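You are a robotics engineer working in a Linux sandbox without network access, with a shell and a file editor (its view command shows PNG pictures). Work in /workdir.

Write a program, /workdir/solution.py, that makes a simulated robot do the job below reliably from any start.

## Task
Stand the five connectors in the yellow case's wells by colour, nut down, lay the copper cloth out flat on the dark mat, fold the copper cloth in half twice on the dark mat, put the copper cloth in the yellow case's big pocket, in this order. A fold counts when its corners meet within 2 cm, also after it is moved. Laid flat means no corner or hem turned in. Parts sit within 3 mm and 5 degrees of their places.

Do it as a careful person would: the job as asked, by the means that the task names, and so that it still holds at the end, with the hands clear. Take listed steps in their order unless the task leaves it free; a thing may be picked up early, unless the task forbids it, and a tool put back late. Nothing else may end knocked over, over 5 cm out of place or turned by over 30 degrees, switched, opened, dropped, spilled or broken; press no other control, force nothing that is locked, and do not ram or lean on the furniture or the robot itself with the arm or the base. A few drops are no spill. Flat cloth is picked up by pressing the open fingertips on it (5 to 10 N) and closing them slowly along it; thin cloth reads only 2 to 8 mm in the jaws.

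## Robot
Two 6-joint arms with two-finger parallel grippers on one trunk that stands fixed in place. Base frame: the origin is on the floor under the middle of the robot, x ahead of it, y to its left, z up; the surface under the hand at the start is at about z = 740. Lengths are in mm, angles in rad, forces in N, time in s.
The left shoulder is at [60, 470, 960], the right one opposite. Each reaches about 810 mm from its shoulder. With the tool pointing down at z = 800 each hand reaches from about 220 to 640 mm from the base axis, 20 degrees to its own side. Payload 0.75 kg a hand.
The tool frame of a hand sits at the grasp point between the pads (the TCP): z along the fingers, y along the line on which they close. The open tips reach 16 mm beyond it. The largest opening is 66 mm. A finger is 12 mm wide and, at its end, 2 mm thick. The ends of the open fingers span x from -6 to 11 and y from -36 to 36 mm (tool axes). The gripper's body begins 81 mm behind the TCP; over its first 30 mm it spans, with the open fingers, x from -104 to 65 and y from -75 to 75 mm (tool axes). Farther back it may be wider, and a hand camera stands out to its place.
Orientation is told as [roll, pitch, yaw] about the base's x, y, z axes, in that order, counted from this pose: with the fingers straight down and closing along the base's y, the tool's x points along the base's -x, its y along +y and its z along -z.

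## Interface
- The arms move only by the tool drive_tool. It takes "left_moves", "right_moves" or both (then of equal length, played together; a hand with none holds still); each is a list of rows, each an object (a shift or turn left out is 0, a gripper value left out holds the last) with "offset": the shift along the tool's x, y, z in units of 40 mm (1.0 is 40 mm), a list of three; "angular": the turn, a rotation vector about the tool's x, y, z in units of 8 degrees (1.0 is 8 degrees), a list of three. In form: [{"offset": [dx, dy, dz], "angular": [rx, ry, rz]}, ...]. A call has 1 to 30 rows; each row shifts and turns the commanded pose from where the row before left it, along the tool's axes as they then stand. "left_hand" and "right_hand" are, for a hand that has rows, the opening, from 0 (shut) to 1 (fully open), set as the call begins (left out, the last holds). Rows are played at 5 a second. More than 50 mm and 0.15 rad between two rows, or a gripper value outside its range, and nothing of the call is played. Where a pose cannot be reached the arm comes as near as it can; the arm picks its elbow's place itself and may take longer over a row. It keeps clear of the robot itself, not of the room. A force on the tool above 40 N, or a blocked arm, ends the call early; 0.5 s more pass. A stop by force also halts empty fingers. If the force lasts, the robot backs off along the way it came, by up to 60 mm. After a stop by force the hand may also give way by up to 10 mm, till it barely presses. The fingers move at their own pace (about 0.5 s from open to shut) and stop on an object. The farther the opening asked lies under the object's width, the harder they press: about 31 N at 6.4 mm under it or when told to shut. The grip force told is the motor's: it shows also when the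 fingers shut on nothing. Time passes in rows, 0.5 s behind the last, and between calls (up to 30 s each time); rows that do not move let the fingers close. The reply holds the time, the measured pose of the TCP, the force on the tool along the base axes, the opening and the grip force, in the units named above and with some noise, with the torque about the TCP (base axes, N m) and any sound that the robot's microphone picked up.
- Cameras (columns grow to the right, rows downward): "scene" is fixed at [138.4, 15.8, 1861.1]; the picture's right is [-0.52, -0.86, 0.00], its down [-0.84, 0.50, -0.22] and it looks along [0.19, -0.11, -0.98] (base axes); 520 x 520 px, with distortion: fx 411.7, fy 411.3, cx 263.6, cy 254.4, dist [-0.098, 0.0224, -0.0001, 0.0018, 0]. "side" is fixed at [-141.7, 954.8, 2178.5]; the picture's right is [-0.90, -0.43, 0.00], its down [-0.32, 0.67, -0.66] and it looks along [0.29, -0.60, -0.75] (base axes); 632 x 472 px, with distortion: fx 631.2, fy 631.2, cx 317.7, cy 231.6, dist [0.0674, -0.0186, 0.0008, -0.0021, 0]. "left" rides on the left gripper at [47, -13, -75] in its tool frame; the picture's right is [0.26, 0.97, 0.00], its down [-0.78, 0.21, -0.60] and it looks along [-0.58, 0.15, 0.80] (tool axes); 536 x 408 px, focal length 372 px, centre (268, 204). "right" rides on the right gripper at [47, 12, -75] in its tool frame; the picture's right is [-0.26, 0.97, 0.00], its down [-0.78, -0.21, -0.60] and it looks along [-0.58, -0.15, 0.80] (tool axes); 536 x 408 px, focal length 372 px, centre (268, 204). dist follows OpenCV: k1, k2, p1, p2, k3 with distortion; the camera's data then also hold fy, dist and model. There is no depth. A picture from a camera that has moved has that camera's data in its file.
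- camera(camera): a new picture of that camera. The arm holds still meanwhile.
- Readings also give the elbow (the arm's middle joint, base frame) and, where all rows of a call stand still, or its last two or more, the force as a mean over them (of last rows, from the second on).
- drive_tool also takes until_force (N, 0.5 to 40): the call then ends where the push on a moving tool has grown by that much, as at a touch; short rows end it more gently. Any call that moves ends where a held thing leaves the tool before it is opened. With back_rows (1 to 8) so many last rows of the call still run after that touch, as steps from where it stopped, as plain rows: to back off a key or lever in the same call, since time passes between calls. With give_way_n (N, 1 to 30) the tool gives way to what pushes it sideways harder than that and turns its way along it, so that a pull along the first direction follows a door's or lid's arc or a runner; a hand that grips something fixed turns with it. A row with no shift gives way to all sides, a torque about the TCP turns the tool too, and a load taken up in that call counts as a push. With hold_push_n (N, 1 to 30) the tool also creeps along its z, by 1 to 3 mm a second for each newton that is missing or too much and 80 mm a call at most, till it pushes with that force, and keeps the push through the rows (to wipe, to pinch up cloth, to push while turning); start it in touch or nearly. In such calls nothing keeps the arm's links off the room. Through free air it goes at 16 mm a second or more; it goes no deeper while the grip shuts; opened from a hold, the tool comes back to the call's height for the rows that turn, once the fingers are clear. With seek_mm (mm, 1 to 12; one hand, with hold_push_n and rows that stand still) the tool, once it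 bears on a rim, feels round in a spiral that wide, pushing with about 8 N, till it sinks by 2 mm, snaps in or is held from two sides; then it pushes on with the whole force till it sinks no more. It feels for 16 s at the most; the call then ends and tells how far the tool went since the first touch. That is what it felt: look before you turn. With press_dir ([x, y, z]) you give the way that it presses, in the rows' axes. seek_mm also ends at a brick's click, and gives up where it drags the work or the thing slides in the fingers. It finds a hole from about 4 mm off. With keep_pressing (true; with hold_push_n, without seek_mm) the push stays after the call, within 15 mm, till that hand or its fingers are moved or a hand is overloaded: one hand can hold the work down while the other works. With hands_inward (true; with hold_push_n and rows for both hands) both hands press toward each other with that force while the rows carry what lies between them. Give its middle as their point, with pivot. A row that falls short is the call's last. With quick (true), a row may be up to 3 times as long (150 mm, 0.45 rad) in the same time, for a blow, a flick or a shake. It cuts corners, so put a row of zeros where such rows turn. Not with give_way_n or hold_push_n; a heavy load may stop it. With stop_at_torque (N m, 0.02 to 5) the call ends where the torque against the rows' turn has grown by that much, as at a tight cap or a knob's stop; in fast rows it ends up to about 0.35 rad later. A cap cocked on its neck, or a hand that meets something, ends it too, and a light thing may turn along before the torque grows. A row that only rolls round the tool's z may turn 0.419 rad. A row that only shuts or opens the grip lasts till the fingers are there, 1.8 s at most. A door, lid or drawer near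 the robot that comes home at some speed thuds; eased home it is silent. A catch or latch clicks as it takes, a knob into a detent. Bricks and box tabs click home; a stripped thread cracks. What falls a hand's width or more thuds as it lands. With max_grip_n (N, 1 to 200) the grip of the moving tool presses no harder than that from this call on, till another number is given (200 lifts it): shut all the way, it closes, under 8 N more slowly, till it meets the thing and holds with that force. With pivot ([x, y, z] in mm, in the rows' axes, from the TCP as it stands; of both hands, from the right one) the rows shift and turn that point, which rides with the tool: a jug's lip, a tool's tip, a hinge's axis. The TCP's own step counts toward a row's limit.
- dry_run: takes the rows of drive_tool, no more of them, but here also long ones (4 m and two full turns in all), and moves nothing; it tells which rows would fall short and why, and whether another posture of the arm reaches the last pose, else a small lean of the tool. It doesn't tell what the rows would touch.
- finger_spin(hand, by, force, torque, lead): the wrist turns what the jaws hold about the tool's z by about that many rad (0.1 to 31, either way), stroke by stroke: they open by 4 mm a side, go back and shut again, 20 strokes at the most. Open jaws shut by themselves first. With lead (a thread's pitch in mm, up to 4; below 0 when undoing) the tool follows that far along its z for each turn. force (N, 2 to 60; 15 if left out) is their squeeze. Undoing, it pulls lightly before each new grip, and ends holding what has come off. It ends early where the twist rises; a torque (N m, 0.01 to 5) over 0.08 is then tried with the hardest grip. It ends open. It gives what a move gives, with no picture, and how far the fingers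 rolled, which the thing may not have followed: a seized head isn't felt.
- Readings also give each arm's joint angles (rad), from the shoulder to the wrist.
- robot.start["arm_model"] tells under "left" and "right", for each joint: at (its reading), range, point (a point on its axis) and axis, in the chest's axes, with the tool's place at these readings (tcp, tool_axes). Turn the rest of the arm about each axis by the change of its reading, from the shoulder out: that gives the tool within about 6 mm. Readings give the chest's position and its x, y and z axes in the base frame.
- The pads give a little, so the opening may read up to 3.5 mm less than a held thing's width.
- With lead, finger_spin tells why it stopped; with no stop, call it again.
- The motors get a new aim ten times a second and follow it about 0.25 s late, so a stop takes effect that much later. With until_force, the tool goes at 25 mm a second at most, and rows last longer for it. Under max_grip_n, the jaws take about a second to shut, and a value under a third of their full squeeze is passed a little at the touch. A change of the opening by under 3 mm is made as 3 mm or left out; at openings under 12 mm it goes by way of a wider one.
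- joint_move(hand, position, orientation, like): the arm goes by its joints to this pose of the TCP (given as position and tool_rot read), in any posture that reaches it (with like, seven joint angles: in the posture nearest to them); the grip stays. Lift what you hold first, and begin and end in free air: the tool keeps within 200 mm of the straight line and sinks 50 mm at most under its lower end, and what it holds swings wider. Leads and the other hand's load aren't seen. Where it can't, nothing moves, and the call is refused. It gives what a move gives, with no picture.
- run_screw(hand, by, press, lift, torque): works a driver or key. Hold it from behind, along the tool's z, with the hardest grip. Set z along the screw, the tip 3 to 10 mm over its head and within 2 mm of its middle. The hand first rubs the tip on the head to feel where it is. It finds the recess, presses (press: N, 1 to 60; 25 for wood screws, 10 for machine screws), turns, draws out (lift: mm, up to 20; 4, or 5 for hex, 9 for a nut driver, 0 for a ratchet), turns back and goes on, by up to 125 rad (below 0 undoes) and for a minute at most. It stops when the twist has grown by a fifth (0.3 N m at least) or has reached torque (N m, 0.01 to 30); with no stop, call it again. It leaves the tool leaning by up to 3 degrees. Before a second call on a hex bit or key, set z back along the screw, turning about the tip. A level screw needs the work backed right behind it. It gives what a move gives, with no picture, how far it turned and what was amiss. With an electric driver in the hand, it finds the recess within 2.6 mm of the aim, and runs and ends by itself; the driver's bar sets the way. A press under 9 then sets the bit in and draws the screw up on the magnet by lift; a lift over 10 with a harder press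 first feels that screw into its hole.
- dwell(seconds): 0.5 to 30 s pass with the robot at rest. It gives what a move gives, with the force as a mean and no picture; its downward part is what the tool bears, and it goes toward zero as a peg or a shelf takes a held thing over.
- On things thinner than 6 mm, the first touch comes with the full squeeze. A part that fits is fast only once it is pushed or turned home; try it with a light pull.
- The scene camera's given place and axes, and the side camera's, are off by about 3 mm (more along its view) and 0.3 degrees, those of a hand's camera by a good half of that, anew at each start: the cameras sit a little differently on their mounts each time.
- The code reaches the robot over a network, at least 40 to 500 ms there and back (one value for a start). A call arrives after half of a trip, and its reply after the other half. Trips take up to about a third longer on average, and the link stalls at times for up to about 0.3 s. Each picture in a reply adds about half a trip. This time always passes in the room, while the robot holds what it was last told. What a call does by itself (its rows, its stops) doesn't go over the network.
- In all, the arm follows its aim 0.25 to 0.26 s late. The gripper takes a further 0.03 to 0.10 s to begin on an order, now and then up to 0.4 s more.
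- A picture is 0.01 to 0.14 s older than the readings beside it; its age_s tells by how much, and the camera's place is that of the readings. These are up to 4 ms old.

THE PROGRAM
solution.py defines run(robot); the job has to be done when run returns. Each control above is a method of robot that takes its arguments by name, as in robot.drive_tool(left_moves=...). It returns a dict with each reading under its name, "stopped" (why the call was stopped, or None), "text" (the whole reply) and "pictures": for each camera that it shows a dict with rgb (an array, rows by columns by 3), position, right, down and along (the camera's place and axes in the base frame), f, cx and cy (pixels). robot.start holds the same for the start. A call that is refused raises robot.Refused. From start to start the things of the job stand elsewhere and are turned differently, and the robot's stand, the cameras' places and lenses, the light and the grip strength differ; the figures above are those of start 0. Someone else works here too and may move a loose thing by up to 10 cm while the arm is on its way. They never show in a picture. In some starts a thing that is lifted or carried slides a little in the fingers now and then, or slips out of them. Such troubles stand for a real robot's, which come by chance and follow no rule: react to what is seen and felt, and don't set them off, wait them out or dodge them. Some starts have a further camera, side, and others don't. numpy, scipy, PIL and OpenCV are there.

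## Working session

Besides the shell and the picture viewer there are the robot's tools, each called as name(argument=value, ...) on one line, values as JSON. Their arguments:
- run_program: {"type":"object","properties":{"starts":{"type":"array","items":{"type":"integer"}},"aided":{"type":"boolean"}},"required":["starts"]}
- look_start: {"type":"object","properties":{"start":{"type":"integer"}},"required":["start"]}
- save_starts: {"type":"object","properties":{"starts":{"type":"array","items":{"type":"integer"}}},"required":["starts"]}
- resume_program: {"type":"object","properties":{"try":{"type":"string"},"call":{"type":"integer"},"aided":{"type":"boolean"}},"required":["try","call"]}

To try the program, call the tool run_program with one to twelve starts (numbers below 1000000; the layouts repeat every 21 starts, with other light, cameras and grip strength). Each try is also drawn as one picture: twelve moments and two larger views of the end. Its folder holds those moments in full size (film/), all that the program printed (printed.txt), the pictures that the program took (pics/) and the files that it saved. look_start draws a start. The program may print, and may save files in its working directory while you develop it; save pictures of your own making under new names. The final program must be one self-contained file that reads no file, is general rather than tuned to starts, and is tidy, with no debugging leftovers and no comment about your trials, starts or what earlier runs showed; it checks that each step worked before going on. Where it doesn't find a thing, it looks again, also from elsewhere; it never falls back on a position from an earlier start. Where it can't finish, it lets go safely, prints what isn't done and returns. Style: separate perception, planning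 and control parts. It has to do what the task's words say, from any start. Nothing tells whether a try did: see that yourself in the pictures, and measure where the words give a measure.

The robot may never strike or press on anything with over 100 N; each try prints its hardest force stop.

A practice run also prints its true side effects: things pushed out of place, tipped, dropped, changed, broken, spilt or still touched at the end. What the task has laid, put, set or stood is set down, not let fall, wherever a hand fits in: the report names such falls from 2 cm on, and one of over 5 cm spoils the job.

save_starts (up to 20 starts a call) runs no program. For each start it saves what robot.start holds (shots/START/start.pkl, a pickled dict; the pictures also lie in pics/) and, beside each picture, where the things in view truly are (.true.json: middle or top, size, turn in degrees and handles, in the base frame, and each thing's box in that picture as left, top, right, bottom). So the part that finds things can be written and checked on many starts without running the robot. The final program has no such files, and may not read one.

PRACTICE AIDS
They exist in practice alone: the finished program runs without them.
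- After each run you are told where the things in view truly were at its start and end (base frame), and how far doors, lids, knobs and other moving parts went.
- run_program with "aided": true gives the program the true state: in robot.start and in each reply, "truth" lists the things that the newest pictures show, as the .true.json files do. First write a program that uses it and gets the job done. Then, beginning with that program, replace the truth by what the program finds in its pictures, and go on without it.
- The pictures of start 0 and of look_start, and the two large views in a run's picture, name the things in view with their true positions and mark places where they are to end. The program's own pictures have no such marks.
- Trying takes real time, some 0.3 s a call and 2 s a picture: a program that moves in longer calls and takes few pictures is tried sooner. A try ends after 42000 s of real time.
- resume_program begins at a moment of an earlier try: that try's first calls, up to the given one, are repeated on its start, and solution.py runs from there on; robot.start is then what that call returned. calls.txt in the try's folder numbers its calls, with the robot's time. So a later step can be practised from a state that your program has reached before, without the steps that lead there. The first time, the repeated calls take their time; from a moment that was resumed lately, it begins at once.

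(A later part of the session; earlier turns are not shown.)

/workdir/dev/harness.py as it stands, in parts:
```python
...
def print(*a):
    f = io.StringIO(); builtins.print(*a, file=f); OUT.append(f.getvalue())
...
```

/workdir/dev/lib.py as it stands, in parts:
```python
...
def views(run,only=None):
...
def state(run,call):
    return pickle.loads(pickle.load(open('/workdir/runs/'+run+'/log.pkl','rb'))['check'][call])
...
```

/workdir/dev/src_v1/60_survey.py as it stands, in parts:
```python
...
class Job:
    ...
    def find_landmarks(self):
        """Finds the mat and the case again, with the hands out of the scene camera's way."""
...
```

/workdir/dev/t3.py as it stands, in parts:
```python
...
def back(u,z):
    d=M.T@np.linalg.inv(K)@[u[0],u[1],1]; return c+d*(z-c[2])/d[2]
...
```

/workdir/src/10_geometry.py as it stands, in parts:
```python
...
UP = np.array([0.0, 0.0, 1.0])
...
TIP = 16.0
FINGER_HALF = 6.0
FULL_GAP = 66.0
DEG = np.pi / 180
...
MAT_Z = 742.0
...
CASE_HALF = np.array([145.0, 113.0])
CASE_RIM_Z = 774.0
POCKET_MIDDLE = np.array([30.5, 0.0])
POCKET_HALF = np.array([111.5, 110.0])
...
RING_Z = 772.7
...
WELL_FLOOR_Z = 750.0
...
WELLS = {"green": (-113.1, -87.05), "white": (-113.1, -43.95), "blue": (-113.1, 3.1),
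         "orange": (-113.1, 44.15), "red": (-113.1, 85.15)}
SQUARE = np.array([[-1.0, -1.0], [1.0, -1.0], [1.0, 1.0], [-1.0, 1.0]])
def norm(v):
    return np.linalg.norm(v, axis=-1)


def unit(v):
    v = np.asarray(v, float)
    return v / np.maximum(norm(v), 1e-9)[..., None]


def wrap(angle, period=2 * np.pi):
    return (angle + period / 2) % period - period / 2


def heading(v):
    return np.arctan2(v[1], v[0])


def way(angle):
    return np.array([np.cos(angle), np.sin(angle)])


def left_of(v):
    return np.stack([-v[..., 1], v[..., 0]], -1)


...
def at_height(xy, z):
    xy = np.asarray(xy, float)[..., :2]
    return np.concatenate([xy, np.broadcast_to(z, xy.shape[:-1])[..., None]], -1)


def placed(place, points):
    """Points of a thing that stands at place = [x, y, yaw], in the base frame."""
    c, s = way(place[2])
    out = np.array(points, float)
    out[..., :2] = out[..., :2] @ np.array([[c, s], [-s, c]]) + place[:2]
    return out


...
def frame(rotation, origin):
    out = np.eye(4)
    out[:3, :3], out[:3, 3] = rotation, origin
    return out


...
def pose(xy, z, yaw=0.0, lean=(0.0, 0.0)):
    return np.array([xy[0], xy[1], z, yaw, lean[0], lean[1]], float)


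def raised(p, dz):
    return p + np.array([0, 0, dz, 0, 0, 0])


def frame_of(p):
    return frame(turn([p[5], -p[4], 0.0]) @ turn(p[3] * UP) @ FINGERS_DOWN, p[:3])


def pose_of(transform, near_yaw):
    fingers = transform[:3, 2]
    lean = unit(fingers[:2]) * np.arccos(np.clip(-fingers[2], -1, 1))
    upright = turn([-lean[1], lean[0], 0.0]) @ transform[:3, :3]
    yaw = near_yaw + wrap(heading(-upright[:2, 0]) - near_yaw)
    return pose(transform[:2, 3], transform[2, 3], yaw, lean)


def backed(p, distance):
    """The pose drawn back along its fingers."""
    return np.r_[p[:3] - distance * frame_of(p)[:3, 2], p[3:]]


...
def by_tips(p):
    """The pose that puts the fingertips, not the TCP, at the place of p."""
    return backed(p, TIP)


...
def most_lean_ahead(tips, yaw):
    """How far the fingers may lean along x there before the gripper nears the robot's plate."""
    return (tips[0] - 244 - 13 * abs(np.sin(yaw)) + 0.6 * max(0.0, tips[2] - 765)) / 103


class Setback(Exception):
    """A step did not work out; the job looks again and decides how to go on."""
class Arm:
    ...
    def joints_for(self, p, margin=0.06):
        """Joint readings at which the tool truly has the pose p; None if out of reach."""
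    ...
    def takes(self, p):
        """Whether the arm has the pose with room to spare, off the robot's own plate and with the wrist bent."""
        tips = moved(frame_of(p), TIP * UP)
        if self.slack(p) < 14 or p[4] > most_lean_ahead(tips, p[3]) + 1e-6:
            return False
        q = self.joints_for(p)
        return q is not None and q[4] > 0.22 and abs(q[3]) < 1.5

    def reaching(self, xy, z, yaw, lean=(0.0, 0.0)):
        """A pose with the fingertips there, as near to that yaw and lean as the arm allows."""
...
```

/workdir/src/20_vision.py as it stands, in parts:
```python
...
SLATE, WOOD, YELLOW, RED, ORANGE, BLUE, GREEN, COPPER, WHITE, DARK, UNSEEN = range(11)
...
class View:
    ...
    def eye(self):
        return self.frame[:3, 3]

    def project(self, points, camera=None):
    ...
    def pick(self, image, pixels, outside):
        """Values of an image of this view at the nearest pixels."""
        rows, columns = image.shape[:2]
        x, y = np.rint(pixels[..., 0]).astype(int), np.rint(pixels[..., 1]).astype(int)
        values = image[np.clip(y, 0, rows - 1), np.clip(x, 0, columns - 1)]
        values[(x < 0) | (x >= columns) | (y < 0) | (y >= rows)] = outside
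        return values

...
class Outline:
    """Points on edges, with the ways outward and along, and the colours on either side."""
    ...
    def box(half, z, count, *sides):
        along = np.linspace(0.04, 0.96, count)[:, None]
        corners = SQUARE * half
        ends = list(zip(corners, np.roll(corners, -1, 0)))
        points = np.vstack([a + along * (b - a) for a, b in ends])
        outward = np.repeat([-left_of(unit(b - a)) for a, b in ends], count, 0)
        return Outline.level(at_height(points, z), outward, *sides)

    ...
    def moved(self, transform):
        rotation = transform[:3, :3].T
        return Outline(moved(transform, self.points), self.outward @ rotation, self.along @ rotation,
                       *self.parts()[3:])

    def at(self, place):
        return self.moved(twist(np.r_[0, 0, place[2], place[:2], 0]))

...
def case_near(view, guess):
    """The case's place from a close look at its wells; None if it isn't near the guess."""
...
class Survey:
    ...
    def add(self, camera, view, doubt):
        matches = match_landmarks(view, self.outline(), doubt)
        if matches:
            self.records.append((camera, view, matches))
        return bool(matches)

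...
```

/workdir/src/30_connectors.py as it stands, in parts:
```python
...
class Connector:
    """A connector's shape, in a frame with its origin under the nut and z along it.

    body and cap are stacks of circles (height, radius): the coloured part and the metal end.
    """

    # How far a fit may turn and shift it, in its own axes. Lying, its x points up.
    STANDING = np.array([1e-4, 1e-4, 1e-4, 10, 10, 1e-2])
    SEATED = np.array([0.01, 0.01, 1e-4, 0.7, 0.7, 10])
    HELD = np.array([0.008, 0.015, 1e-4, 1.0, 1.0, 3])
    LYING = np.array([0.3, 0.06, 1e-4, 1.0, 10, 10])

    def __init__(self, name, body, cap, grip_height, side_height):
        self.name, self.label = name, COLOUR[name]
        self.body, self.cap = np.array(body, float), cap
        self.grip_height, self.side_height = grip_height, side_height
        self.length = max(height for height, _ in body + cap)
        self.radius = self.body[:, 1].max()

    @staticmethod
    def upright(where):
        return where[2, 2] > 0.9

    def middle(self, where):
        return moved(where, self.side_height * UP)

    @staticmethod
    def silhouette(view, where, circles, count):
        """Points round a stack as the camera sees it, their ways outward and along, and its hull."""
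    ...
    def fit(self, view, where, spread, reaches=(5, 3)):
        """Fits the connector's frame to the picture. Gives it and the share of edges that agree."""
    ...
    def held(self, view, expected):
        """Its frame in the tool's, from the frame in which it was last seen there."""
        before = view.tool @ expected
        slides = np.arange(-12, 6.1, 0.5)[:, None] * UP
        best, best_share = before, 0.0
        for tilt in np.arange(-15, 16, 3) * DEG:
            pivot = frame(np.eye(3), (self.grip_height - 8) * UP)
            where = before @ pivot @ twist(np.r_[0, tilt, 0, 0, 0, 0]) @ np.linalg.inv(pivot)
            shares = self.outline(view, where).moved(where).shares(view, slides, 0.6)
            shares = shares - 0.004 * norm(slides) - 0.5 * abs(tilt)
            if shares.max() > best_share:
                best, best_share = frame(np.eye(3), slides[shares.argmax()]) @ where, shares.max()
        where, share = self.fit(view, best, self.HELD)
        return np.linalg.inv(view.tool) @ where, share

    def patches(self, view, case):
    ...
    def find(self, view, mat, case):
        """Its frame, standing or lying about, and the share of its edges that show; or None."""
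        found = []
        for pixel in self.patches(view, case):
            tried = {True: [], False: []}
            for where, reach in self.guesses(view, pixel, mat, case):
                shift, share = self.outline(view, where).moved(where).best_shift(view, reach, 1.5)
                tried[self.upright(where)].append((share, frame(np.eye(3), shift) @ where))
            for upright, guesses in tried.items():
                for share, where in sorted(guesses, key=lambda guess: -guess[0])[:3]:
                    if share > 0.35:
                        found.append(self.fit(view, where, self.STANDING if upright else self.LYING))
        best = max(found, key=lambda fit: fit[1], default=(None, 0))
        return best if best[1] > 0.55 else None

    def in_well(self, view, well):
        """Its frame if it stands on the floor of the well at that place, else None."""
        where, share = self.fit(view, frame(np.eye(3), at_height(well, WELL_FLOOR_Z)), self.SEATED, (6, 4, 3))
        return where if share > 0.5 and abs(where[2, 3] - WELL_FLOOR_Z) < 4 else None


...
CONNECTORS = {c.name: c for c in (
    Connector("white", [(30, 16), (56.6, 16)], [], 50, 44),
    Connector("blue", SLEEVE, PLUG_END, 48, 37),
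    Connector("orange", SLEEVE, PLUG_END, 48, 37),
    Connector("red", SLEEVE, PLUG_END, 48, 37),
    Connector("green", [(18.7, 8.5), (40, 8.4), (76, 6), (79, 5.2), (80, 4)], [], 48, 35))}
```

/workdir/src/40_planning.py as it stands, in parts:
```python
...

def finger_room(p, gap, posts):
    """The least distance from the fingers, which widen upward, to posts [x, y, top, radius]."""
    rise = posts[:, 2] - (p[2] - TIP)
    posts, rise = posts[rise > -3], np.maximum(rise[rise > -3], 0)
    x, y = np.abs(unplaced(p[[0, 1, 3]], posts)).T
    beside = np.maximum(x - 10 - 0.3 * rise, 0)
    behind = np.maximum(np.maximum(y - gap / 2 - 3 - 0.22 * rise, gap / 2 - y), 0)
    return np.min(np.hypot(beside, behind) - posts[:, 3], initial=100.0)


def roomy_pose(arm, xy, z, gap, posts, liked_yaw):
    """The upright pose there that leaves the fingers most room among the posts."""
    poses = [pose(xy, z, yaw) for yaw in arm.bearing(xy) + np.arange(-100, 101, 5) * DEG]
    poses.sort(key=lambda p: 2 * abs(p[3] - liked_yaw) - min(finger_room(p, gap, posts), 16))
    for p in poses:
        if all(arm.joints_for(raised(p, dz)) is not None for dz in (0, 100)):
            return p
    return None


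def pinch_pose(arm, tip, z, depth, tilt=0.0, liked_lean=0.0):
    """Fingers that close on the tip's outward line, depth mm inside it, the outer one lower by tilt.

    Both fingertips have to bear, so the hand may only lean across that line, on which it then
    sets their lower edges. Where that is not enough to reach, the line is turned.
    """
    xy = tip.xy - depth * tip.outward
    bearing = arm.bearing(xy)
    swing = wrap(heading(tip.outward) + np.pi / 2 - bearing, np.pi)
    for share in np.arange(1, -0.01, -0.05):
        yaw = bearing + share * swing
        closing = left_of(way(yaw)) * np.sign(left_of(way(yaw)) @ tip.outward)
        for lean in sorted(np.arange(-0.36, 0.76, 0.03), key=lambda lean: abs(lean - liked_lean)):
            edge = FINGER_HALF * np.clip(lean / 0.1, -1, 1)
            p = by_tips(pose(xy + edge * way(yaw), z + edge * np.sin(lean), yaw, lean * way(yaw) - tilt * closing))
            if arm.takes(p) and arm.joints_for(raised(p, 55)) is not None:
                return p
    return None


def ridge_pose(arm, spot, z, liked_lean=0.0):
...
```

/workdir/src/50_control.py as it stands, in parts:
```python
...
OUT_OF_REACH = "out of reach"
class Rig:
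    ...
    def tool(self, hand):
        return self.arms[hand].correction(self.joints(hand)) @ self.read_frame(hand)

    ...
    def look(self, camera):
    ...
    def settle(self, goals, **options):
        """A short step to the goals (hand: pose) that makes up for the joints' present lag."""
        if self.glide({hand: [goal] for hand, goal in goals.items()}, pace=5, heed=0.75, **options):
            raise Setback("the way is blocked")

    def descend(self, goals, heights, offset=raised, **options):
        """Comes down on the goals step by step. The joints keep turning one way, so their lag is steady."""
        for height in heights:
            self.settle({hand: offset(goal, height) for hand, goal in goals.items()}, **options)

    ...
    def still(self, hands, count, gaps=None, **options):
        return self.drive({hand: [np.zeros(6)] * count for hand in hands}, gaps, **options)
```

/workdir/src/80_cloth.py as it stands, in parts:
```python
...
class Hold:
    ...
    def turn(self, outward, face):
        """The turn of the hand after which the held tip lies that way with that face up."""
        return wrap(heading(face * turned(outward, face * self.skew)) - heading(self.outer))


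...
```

```bash
cd /workdir; python3 - <<'E'
p='src/30_connectors.py'; s=open(p).read()
s=s.replace("return where if share > 0.5 and abs","return where if share > 0.38 and abs")
s=s.replace('''    HELD = np.array([0.008, 0.015, 1e-4, 1.0, 1.0, 3])
''','''    HELD = np.array([1e-4, 1e-4, 1e-4, 0.1, 1.0, 1.0])
    SLIPPED = np.array([0.008, 0.015, 1e-4, 1.0, 1.0, 3])
''')
s=s.replace('''        """Its frame in the tool's, from the frame in which it was last seen there."""
        before = view.tool @ expected
''','''        """Its frame in the tool's: the expected one, unless the picture shows that it has slipped."""
        before = view.tool @ expected
        kept, kept_share = self.fit(view, before, self.HELD)
''')
s=s.replace('''        where, share = self.fit(view, best, self.HELD)
        return np.linalg.inv(view.tool) @ where, share
''','''        where, share = self.fit(view, best, self.SLIPPED)
        if share < max(0.6, kept_share + 0.2):
            where = kept if kept_share > 0.5 else before
        return np.linalg.inv(view.tool) @ where
''')
s=s.replace('''        best = max(found, key=lambda fit: fit[1], default=(None, 0))
''','''        well = at_height(placed(case, WELLS[self.name]), RING_Z)
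        found = [fit for fit in found if not (self.upright(fit[0]) and norm(fit[0][:3, 3] - well) < 30)]
        best = max(found, key=lambda fit: fit[1], default=(None, 0))
''')
s=s.replace('''    @staticmethod
    def silhouette''','''    def posts(self, where):
        """The room it takes, as rows of [x, y, top, radius]."""
        if self.upright(where):
            return [[*moved(where, self.length * UP), self.radius]]
        return [[*moved(where, height * UP) + self.radius * UP, self.radius] for height in np.linspace(8, self.length - 8, 4)]

    @staticmethod
    def silhouette''')
open(p,'w').write(s)

p='src/40_planning.py'; s=open(p).read()
a=s.index('def finger_room'); b=s.index('def pinch_pose')
s=s[:a]+'''def finger_room(p, gap, posts):
    """The least distance from the fingers, which widen upward, to posts [x, y, top, radius]."""
    x, y, z = moved(np.linalg.inv(frame_of(p)), posts[:, :3]).T
    rise = np.maximum(TIP - z, 0)
    beside = np.maximum(np.abs(x) - 10 - 0.3 * rise, 0)
    behind = np.maximum(np.abs(y) - gap / 2 - 3 - 0.22 * rise, np.maximum(gap / 2 - np.abs(y), -5))
    room = np.where(beside > 0, np.hypot(beside, np.maximum(behind, 0)), behind) - posts[:, 3]
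    return np.min(room[z < TIP + 3], initial=100.0)


def roomiest(arm, poses, gap, posts, dislike):
    """Of the poses that the arm has, also higher up, the one that leaves the fingers most room; or None."""
    for p in sorted(poses, key=lambda p: dislike(p) - min(finger_room(p, gap, posts), 16)):
        if arm.takes(p) and arm.joints_for(raised(p, 90)) is not None:
            return p
    return None


def standing_grip(arm, connector, foot, gap, posts):
    """The pose that takes a standing connector from above. Near the robot's plate it leans inward."""
    bearing, z = arm.bearing(foot), foot[2] + connector.grip_height
    poses = []
    for yaw in bearing + np.arange(-100, 101, 5) * DEG:
        lean = min(0.0, most_lean_ahead(at_height(foot, z - TIP), yaw) - 0.03) / max(np.cos(yaw), 0.1)
        poses += [pose(foot, z, yaw, lean * way(yaw))] * int(lean > -0.35)
    return roomiest(arm, poses, gap, posts, lambda p: 2 * abs(p[3] - bearing) + 20 * norm(p[4:]))


def lying_grip(arm, connector, where, gap, posts, leans):
    """The pose that takes a lying connector across its body, leaning toward its nut by one of the leans."""
    middle, nutward = connector.middle(where), unit(-where[:2, 2])
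    bearing = arm.bearing(middle)
    poses = []
    for way_round, lean, roll, aside in itertools.product((1, -1), leans, (0, -0.2, 0.2), range(-6, 7, 2)):
        if way_round * lean > -0.5:
            yaw = bearing + wrap(heading(way_round * nutward) - bearing)
            z = middle[2] - connector.radius + 2.5 + FINGER_HALF * abs(np.sin(lean)) + gap / 2 * abs(roll)
            poses.append(by_tips(pose(middle[:2] + aside * left_of(nutward), z, yaw, lean * nutward + roll * left_of(nutward))))

    def dislike(p):
        off = moved(np.linalg.inv(frame_of(p)), middle)
        return abs(p[3] - bearing) + 0.3 * abs(off[1]) + 20 * abs(p[4:] @ left_of(nutward)) + 3 * abs(p[4:] @ nutward)

    return roomiest(arm, poses, gap, posts, dislike)


def holding_poses(arm, held, where):
    """Poses that bring a held thing into that frame, turned any way about the vertical."""
    bearing = arm.bearing(where[:2, 3])
    return [pose_of(frame(turn(yaw * UP) @ where[:3, :3], where[:3, 3]) @ np.linalg.inv(held), bearing)
            for yaw in np.arange(0, 360, 5) * DEG]


def low_path(start, end, posts):
    """A way for a connector's foot, round the posts if that lets it stay lower. Gives its turning point and height."""
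    def height(via):
        points = np.vstack([np.linspace(start, via, 30), np.linspace(via, end, 30)])
        near = norm(posts[:, None, :2] - points).min(1) < posts[:, 3] + 28
        return max(CASE_RIM_Z, posts[near, 2].max(initial=0.0)) + 18

    vias = [(start + end) / 2] + [end + (-50, dy) for dy in (0, -30, 30)] + [end + (55, dy) for dy in (0, -60, 60)]
    via = min(vias, key=lambda via: height(via) + 0.03 * (norm(via - start) + norm(end - via)))
    return via, height(via)


'''+s[b:]
open(p,'w').write(s)
E
cat > src/70_seating.py <<'E'


class Seating:
    """Stands the connectors in their wells with the right hand."""

    HAND = "right"
    HOVER_Z = 872.0
    MOST_STEPS = 22
    # Places to look from: offset in the case's frame, yaw (degrees).
    LOOKOUTS = [((-215, 50), 0), ((-200, -130), 0), ((-110, -190), -20), ((-170, -30), -60),
                ((-170, -30), 60), ((-230, 110), 50), ((-210, -220), -40), ((-20, -170), 20),
                ((-90, 20), 0), ((-150, 170), 20), ((-160, 260), 70), ((-20, 190), 30),
                ((20, -40), 0), ((-130, -290), -60), ((-190, 170), 120), ((-190, -140), -120)]
    # The lean with which a lying connector is taken; turned upright, it leaves the hand leaning the other way.
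    RIGHTING_LEAN = 47 * DEG

    def __init__(self, job):
        self.job, self.rig, self.arm = job, job.rig, job.rig.arms[self.HAND]
        self.loose = {}
        self.seated = set()
        self.held = None

    def well(self, connector):
        return placed(self.job.case, WELLS[connector.name])

    def posts(self, but):
        """What stands in the way, as rows of [x, y, top, radius]."""
        walls = Outline.box(CASE_HALF, CASE_RIM_Z, 70, 0, 0).at(self.job.case).points
        step = at_height(placed(self.job.case, np.linspace(SQUARE[0], SQUARE[3], 50) * POCKET_HALF + POCKET_MIDDLE), RING_Z)
        posts = [[*point, 1.0] for point in np.vstack([walls, step])]
        for name, other in CONNECTORS.items():
            if other is not but and name in self.seated:
                posts += other.posts(frame(np.eye(3), at_height(self.well(other), WELL_FLOOR_Z)))
            elif other is not but and name in self.loose:
                posts += other.posts(self.loose[name][0])
        return np.array(posts)

    def free_spot(self):
        return at_height(placed(self.job.mat, (-45, -50)), MAT_Z)

    def glide(self, *poses, **options):
        if self.rig.glide({self.HAND: poses}, **options) not in (None, OUT_OF_REACH):
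            raise Setback("the hand was stopped on its way")

    def go_over(self, goal, **options):
        """Takes the empty hand to a pose above everything on the table, rising first."""
        now = self.rig.pose(self.HAND)
        self.glide(raised(now, max(0, min(goal[2], 900) - now[2])), goal, rest=1, **options)

    def note(self, view):
        """Takes from a picture where the connectors are that are not yet known to be seated."""
        for name in sorted(set(CONNECTORS) - self.seated):
            connector = CONNECTORS[name]
            if connector.in_well(view, self.well(connector)) is not None:
                self.seated.add(name)
                self.loose.pop(name, None)
                continue
            found = connector.find(view, self.job.mat, self.job.case)
            if found and found[1] > self.loose.get(name, (None, 0))[1]:
                self.loose[name] = found

    def look_round(self):
        """Looks from one place after another till all connectors are found."""
        self.loose = {}
        for offset, yaw in self.LOOKOUTS:
            self.go_over(self.arm.reaching(placed(self.job.case, offset), 970, yaw * DEG), pace=45, gaps={self.HAND: FULL_GAP})
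            self.note(self.rig.look(self.HAND))
            if sum(share > 0.65 for _, share in self.loose.values()) + len(self.seated) == len(CONNECTORS):
                break

    def spot(self, connector):
        """Looks again at a loose connector. Gives its frame."""
        found = connector.find(self.rig.look(self.HAND), self.job.mat, self.job.case)
        if not found or connector.upright(found[0]) != connector.upright(self.loose[connector.name][0]):
            raise Setback(f"the {connector.name} connector is not where it was")
        self.loose[connector.name] = found
        return found[0]

    def pick_up(self, connector, gap, plan):
        """Grips a loose connector in the pose that plan gives for its frame."""
        rig, hand = self.rig, self.HAND
        where = self.loose[connector.name][0]
        for _ in range(4):
            grip = plan(where)
            if grip is None:
                raise Setback(f"the {connector.name} connector is out of reach")
            self.go_over(backed(grip, self.HOVER_Z - grip[2]), pace=40, gaps={hand: FULL_GAP})
            before, where = where, self.spot(connector)
            if norm(connector.middle(where) - connector.middle(before)) < 6:
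                break
        grip[:2] += (connector.middle(where) - connector.middle(before))[:2]
        clear = max(post[2] for post in connector.posts(where)) + TIP + 12 - grip[2]
        self.glide(backed(grip, clear + 10), pace=12, gaps={hand: gap}, heed=0.5)
        rig.descend({hand: grip}, [clear], backed)
        before, where = where, self.spot(connector)
        if norm(connector.middle(where) - connector.middle(before)) > 6:
            raise Setback(f"the {connector.name} connector has been moved")
        grip[:2] += (connector.middle(where) - connector.middle(before))[:2]
        rig.descend({hand: grip}, np.linspace(clear, 0, 5)[1:], backed)
        rig.still([hand], 4, gaps={hand: 0}, max_grip_n=200)
        self.held = np.linalg.inv(rig.tool(hand)) @ where
        self.held[1, 3] -= connector.middle(self.held)[1]
        del self.loose[connector.name]
        self.check_hold(connector)

    def check_hold(self, connector):
        if self.rig.gap(self.HAND) < connector.radius:
            self.held = None
            raise Setback(f"the {connector.name} connector is not in the fingers")

    def lowest(self, connector, p):
        """The height of the held connector's lowest point when the hand has that pose."""
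        where = frame_of(p) @ self.held
        return min(moved(where, [0 * UP, connector.length * UP])[:, 2]) - connector.radius * norm(where[:2, 2])

    def carry(self, connector, goal):
        """Carries the connector, as low as it safely can, to over the goal."""
        rig, hand = self.rig, self.HAND
        now = rig.pose(hand)
        via, height = low_path(now[:2], goal[:2], self.posts(connector))
        if not connector.upright(rig.tool(hand) @ self.held):
            height = self.posts(connector)[:, 2].max() + 25
        start, end = (raised(p, height - self.lowest(connector, p)) for p in (now, goal))
        self.glide(raised(start, 6), pace=12)
        if rig.pose(hand)[2] < start[2] - 5:
            rig.settle({hand: raised(start, 6)})
        between = (start + end) / 2
        self.glide(np.r_[via, between[2:]], end, pace=20, rest=1)
        self.check_hold(connector)

    def let_go(self, gap):
        """Opens and draws the fingers back."""
        self.rig.still([self.HAND], 3, gaps={self.HAND: gap})
        self.held = None
        now = self.rig.pose(self.HAND)
        self.glide(backed(now, 55), raised(backed(now, 55), max(0, self.HOVER_Z - backed(now, 55)[2])), pace=25, rest=1)

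    def set_down(self, connector, upright):
        """Puts the held connector on the free spot of the mat; if lying, with its nut away from the arm."""
        spot = self.free_spot()
        bearing = self.arm.bearing(spot)
        if upright:
            poses = holding_poses(self.arm, self.held, frame(np.eye(3), spot))
        else:
            poses = [pose(spot, 0, self.rig.pose(self.HAND)[3] + turn_by) for turn_by in np.arange(-360, 360, 5) * DEG]
            poses = [raised(p, MAT_Z - self.lowest(connector, p)) for p in poses if abs(p[3] - bearing) < 2.2]

        def dislike(p):
            nutward = -(frame_of(p) @ self.held)[:2, 2]
            return 0.3 * abs(p[3] - bearing) - nutward @ way(bearing)

        goal = roomiest(self.arm, poses, 0.0, self.posts(connector), dislike)
        if goal is None:
            raise Setback("there is no place to set the connector down")
        self.carry(connector, goal)
        self.glide(raised(goal, 28), pace=12)
        self.rig.descend({self.HAND: goal}, [18, 9, 3, -2])
        self.loose[connector.name] = (self.rig.tool(self.HAND) @ self.held, 0.5)
        self.let_go(2 * connector.radius + 24)

    def stand_up(self, connector):
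        """Stands a lying connector up, after laying it where the leaning hand has room."""
        gap, posts = 2 * connector.radius + 14, self.posts(connector)

        def leaning(where):
            return lying_grip(self.arm, connector, where, gap, posts, [self.RIGHTING_LEAN])

        def steep(where):
            return lying_grip(self.arm, connector, where, gap, posts, np.arange(-0.3, 0.31, 0.1))

        where = self.loose[connector.name][0]
        middle = connector.middle(where)
        roomy = norm(posts[:, :2] - middle[:2]).min() > 125 and leaning(where) is not None
        self.pick_up(connector, gap, leaning if roomy else steep)
        self.set_down(connector, roomy)

    def over_well(self, connector, yaw):
        """The hand's pose, at that yaw, that has the nut upright at the mouth of the well."""
        poses = holding_poses(self.arm, self.held, frame(np.eye(3), at_height(self.well(connector), RING_Z)))
        return min(poses, key=lambda p: abs(p[3] - yaw))

    def aim(self, connector):
        """Looks at the held connector and at the wells."""
        self.check_hold(connector)
        view = self.rig.look(self.HAND)
        self.held = connector.held(view, self.held)
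        case = case_near(view, self.job.case)
        if case is None:
            raise Setback("the wells are not where they were")
        self.job.case = case

    def depth(self):
        return RING_Z - (self.rig.tool(self.HAND) @ self.held)[2, 3]

    def line_up(self, connector, yaw):
        """Brings the nut to just above the well's mouth. Gives the pose at the mouth."""
        rig, hand = self.rig, self.HAND
        for _ in range(3):
            rig.descend({hand: self.over_well(connector, yaw)}, [h for h in (50, 36, 26, 18) if h < 3 - self.depth()][-3:])
            self.aim(connector)
            mouth = self.over_well(connector, yaw)
            rig.descend({hand: mouth}, [12, 7, 3])
            if norm(rig.pose(hand)[:2] - mouth[:2]) < 1.5:
                break
            self.glide(raised(mouth, 30), pace=15, heed=0.0)
        return mouth

    def press_home(self):
        """Pushes down lightly till the nut sinks no more; at the rim it feels for the hole. Gives whether it is home."""
        depth, sought = self.depth(), False
        for _ in range(8):
            self.rig.still([self.HAND], 5, hold_push_n=5)
            before, depth = depth, self.depth()
            if depth - before < 1:
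                if depth > 8 or sought:
                    break
                sought = True
                self.rig.still([self.HAND], 3, hold_push_n=6, seek_mm=4)
        return depth > 18

    def put_in(self, connector):
        """Carries the connector to its well, lowers it to the floor and lets go."""
        rig, hand, gap = self.rig, self.HAND, 2 * connector.radius + 14
        now, posts = rig.pose(hand), self.posts(connector)
        seats = holding_poses(self.arm, self.held, frame(np.eye(3), at_height(self.well(connector), WELL_FLOOR_Z)))
        bearing = self.arm.bearing(self.well(connector))
        seat = roomiest(self.arm, [p for p in seats if abs(p[3] - bearing) < 1.8], gap, posts, lambda p: 2 * abs(p[3] - now[3]))
        if seat is None:
            raise Setback("the wells are out of reach")
        self.carry(connector, seat)
        for _ in range(3):
            mouth = self.line_up(connector, seat[3])
            rig.descend({hand: mouth}, [-3])
            if self.press_home():
                self.check_hold(connector)
                return self.let_go(gap)
            self.glide(raised(mouth, 42), pace=12)
        raise Setback(f"the {connector.name} connector does not go into its well")

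    def seat(self, connector):
        gap, posts = 2 * connector.radius + 18, self.posts(connector)
        self.pick_up(connector, gap, lambda where: standing_grip(self.arm, connector, where[:3, 3], gap, posts))
        self.put_in(connector)
        self.rig.still([self.HAND], 1, gaps={self.HAND: FULL_GAP})
        if connector.in_well(self.rig.look(self.HAND), self.well(connector)) is None:
            raise Setback(f"the {connector.name} connector is not to be seen in its well")
        self.seated.add(connector.name)

    def recover(self, connector):
        """Sets down what the hand still holds, and looks where everything is."""
        try:
            if self.held is not None:
                self.check_hold(connector)
                self.set_down(connector, connector.upright(self.rig.tool(self.HAND) @ self.held))
        except Setback:
            pass
        self.let_go(min(FULL_GAP, self.rig.gap(self.HAND) + 12))
        self.job.find_landmarks()
        self.look_round()

    def run(self):
        """Gives the names of the connectors that could not be seated."""
        failures = dict.fromkeys(CONNECTORS, 0)
        self.look_round()
        for _ in range(self.MOST_STEPS):
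            waiting = [name for name in CONNECTORS if name in self.loose and failures[name] < 6]
            if not waiting:
                break
            connector = CONNECTORS[min(waiting, key=failures.get)]
            try:
                (self.seat if connector.upright(self.loose[connector.name][0]) else self.stand_up)(connector)
            except Setback:
                failures[connector.name] += 1
                self.recover(connector)
        return sorted(set(CONNECTORS) - self.seated)
E
python3 - <<'E'
p='/workdir/src/60_survey.py'; s=open(p).read()
print(s.count('print("unreachable"'))
E
cd dev; grep -h unreachable ../runs/051_start*/log.txt | sort | uniq -c; cat > t12.py <<'E'
from lib import *
for run in sys.argv[1:]:
    V=views(run,lambda d:d['camera']=='right' and d['call']>39); held=None; out=[]
    for v in V:
        if v.gap>32 or v.gap<5: 
            if out: print(run[4:],k,' '.join(out)); out=[]
            held=None; prev=v; continue
        if held is None:
            st=state(run,v.call); k='white' if v.gap>25 else None
            px=v.project(moved(v.tool,np.array([[9,0,z] for z in (8,10,12,14.)]))); k=k or {RED:'red',ORANGE:'orange',BLUE:'blue',GREEN:'green'}.get(int(np.median(v.pick(v.labels,px,0))))
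            if not k: continue
            C=CONNECTORS[k]; r=C.find(prev,st['job']['mat'],st['job']['case'])
            if not r: continue
            held=np.linalg.inv(v.tool)@frame(turn(v.info['poses']['right'][3]*UP),r[0][:3,3]); held[1,3]=0; out.append('%s>'%np.round(held[:3,3],1)); continue
        held=C.held(v,held); out.append('(%.1f %.1f %.1f|%.0f %.0f)'%(*held[:3,3],*held[:2,2]/DEG)); out=out[:4]
E
python3 t12.py 011_start0 011_start1 011_start2 011_start3 011_start10 | cut -c1-200
```

```text
1
start0 white [-0.3  0.  48.7]> (-0.2 1.1 50.9|-0 -0) (-0.2 0.6 51.6|-0 -0) (-0.2 1.0 51.5|-0 -0)
start0 blue [ 1.2  0.  56.7]>
start0 orange [-1.9  0.  63. ]> (-1.9 1.0 63.1|0 0) (-1.9 1.1 63.4|0 0) (-1.9 1.1 63.7|0 0)
start0 red [ 0.4  0.  47.1]>
start1 white [ 2.1  0.  50. ]> (2.1 -1.6 49.8|-0 0) (2.2 -1.6 50.0|-0 0) (2.1 -1.4 49.4|-0 0)
start1 blue [-0.5  0.  49.8]> (-0.5 -0.9 50.8|0 -0) (-0.5 -0.1 50.1|0 -0) (-0.6 0.0 50.2|0 -0)
start1 orange [-0.   0.  48.5]> (0.0 -0.4 49.3|-0 0) (-0.0 -0.5 49.5|-0 0) (0.0 -0.8 50.0|-0 0)
start1 red [-0.5  0.  47.6]> (-0.4 -0.6 49.6|-0 -0) (-0.4 -0.7 49.4|-0 -0) (-0.3 -0.7 49.6|-0 -0)
start2 white [-0.9  0.  49.7]> (-0.8 1.8 48.9|0 -0) (-0.8 1.4 48.9|0 -0) (-0.8 2.0 49.0|0 -0)
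start2 blue [ 0.3  0.  47.7]> (0.3 -1.3 48.1|-0 0) (0.3 -1.2 48.4|-0 0) (0.3 -1.0 49.0|-0 0)
start2 orange [-0.2  0.  47.7]> (-0.3 -0.7 46.3|-0 -0) (-0.3 -0.6 47.0|-0 -0) (-0.3 -0.8 47.1|-0 -0)
start2 red [ 0.5  0.  47.2]> (0.5 0.0 47.2|0 0) (0.4 -0.7 46.6|0 0) (0.3 -1.0 47.4|0 0)
start3 white [-1.   0.  48.4]> (-0.9 1.5 48.3|0 0) (-0.9 1.6 48.5|0 0) (-0.9 1.9 48.5|0 0)
start3 blue [ 0.8  0.  48.6]> (0.8 -1.1 48.2|0 -0) (0.8 -1.1 48.7|0 -0) (0.8 -0.9 48.8|0 -0)
start3 orange [-0.4  0.  47.5]> (1.7 0.8 48.7|-1 1) (1.7 1.0 48.4|-1 1) (1.7 0.7 48.2|-1 1)
start3 red [ 0.6  0.  48.8]> (0.5 -0.5 47.1|-0 -0) (0.4 -0.4 47.1|-0 -0) (0.4 -0.5 47.6|-0 -0)
start10 white [ 0.7  0.  50.3]> (0.7 1.3 50.6|0 -0) (0.7 0.9 51.4|0 -0) (0.7 1.1 51.3|0 -0)
start10 blue [-0.3  0.  46.7]> (-0.3 -0.0 46.7|-0 0) (-0.4 0.8 45.2|-0 0) (-0.5 1.4 45.6|-0 0)
start10 orange [-0.3  0.  47.7]> (-0.3 0.0 47.7|-0 0) (-0.3 0.0 47.7|-0 0) (-0.3 0.0 47.7|-0 0)
start10 red [ 0.5  0.  47.5]> (0.5 0.1 48.1|-0 0) (0.5 0.3 47.7|-0 0) (0.4 0.1 47.6|-0 0)
```

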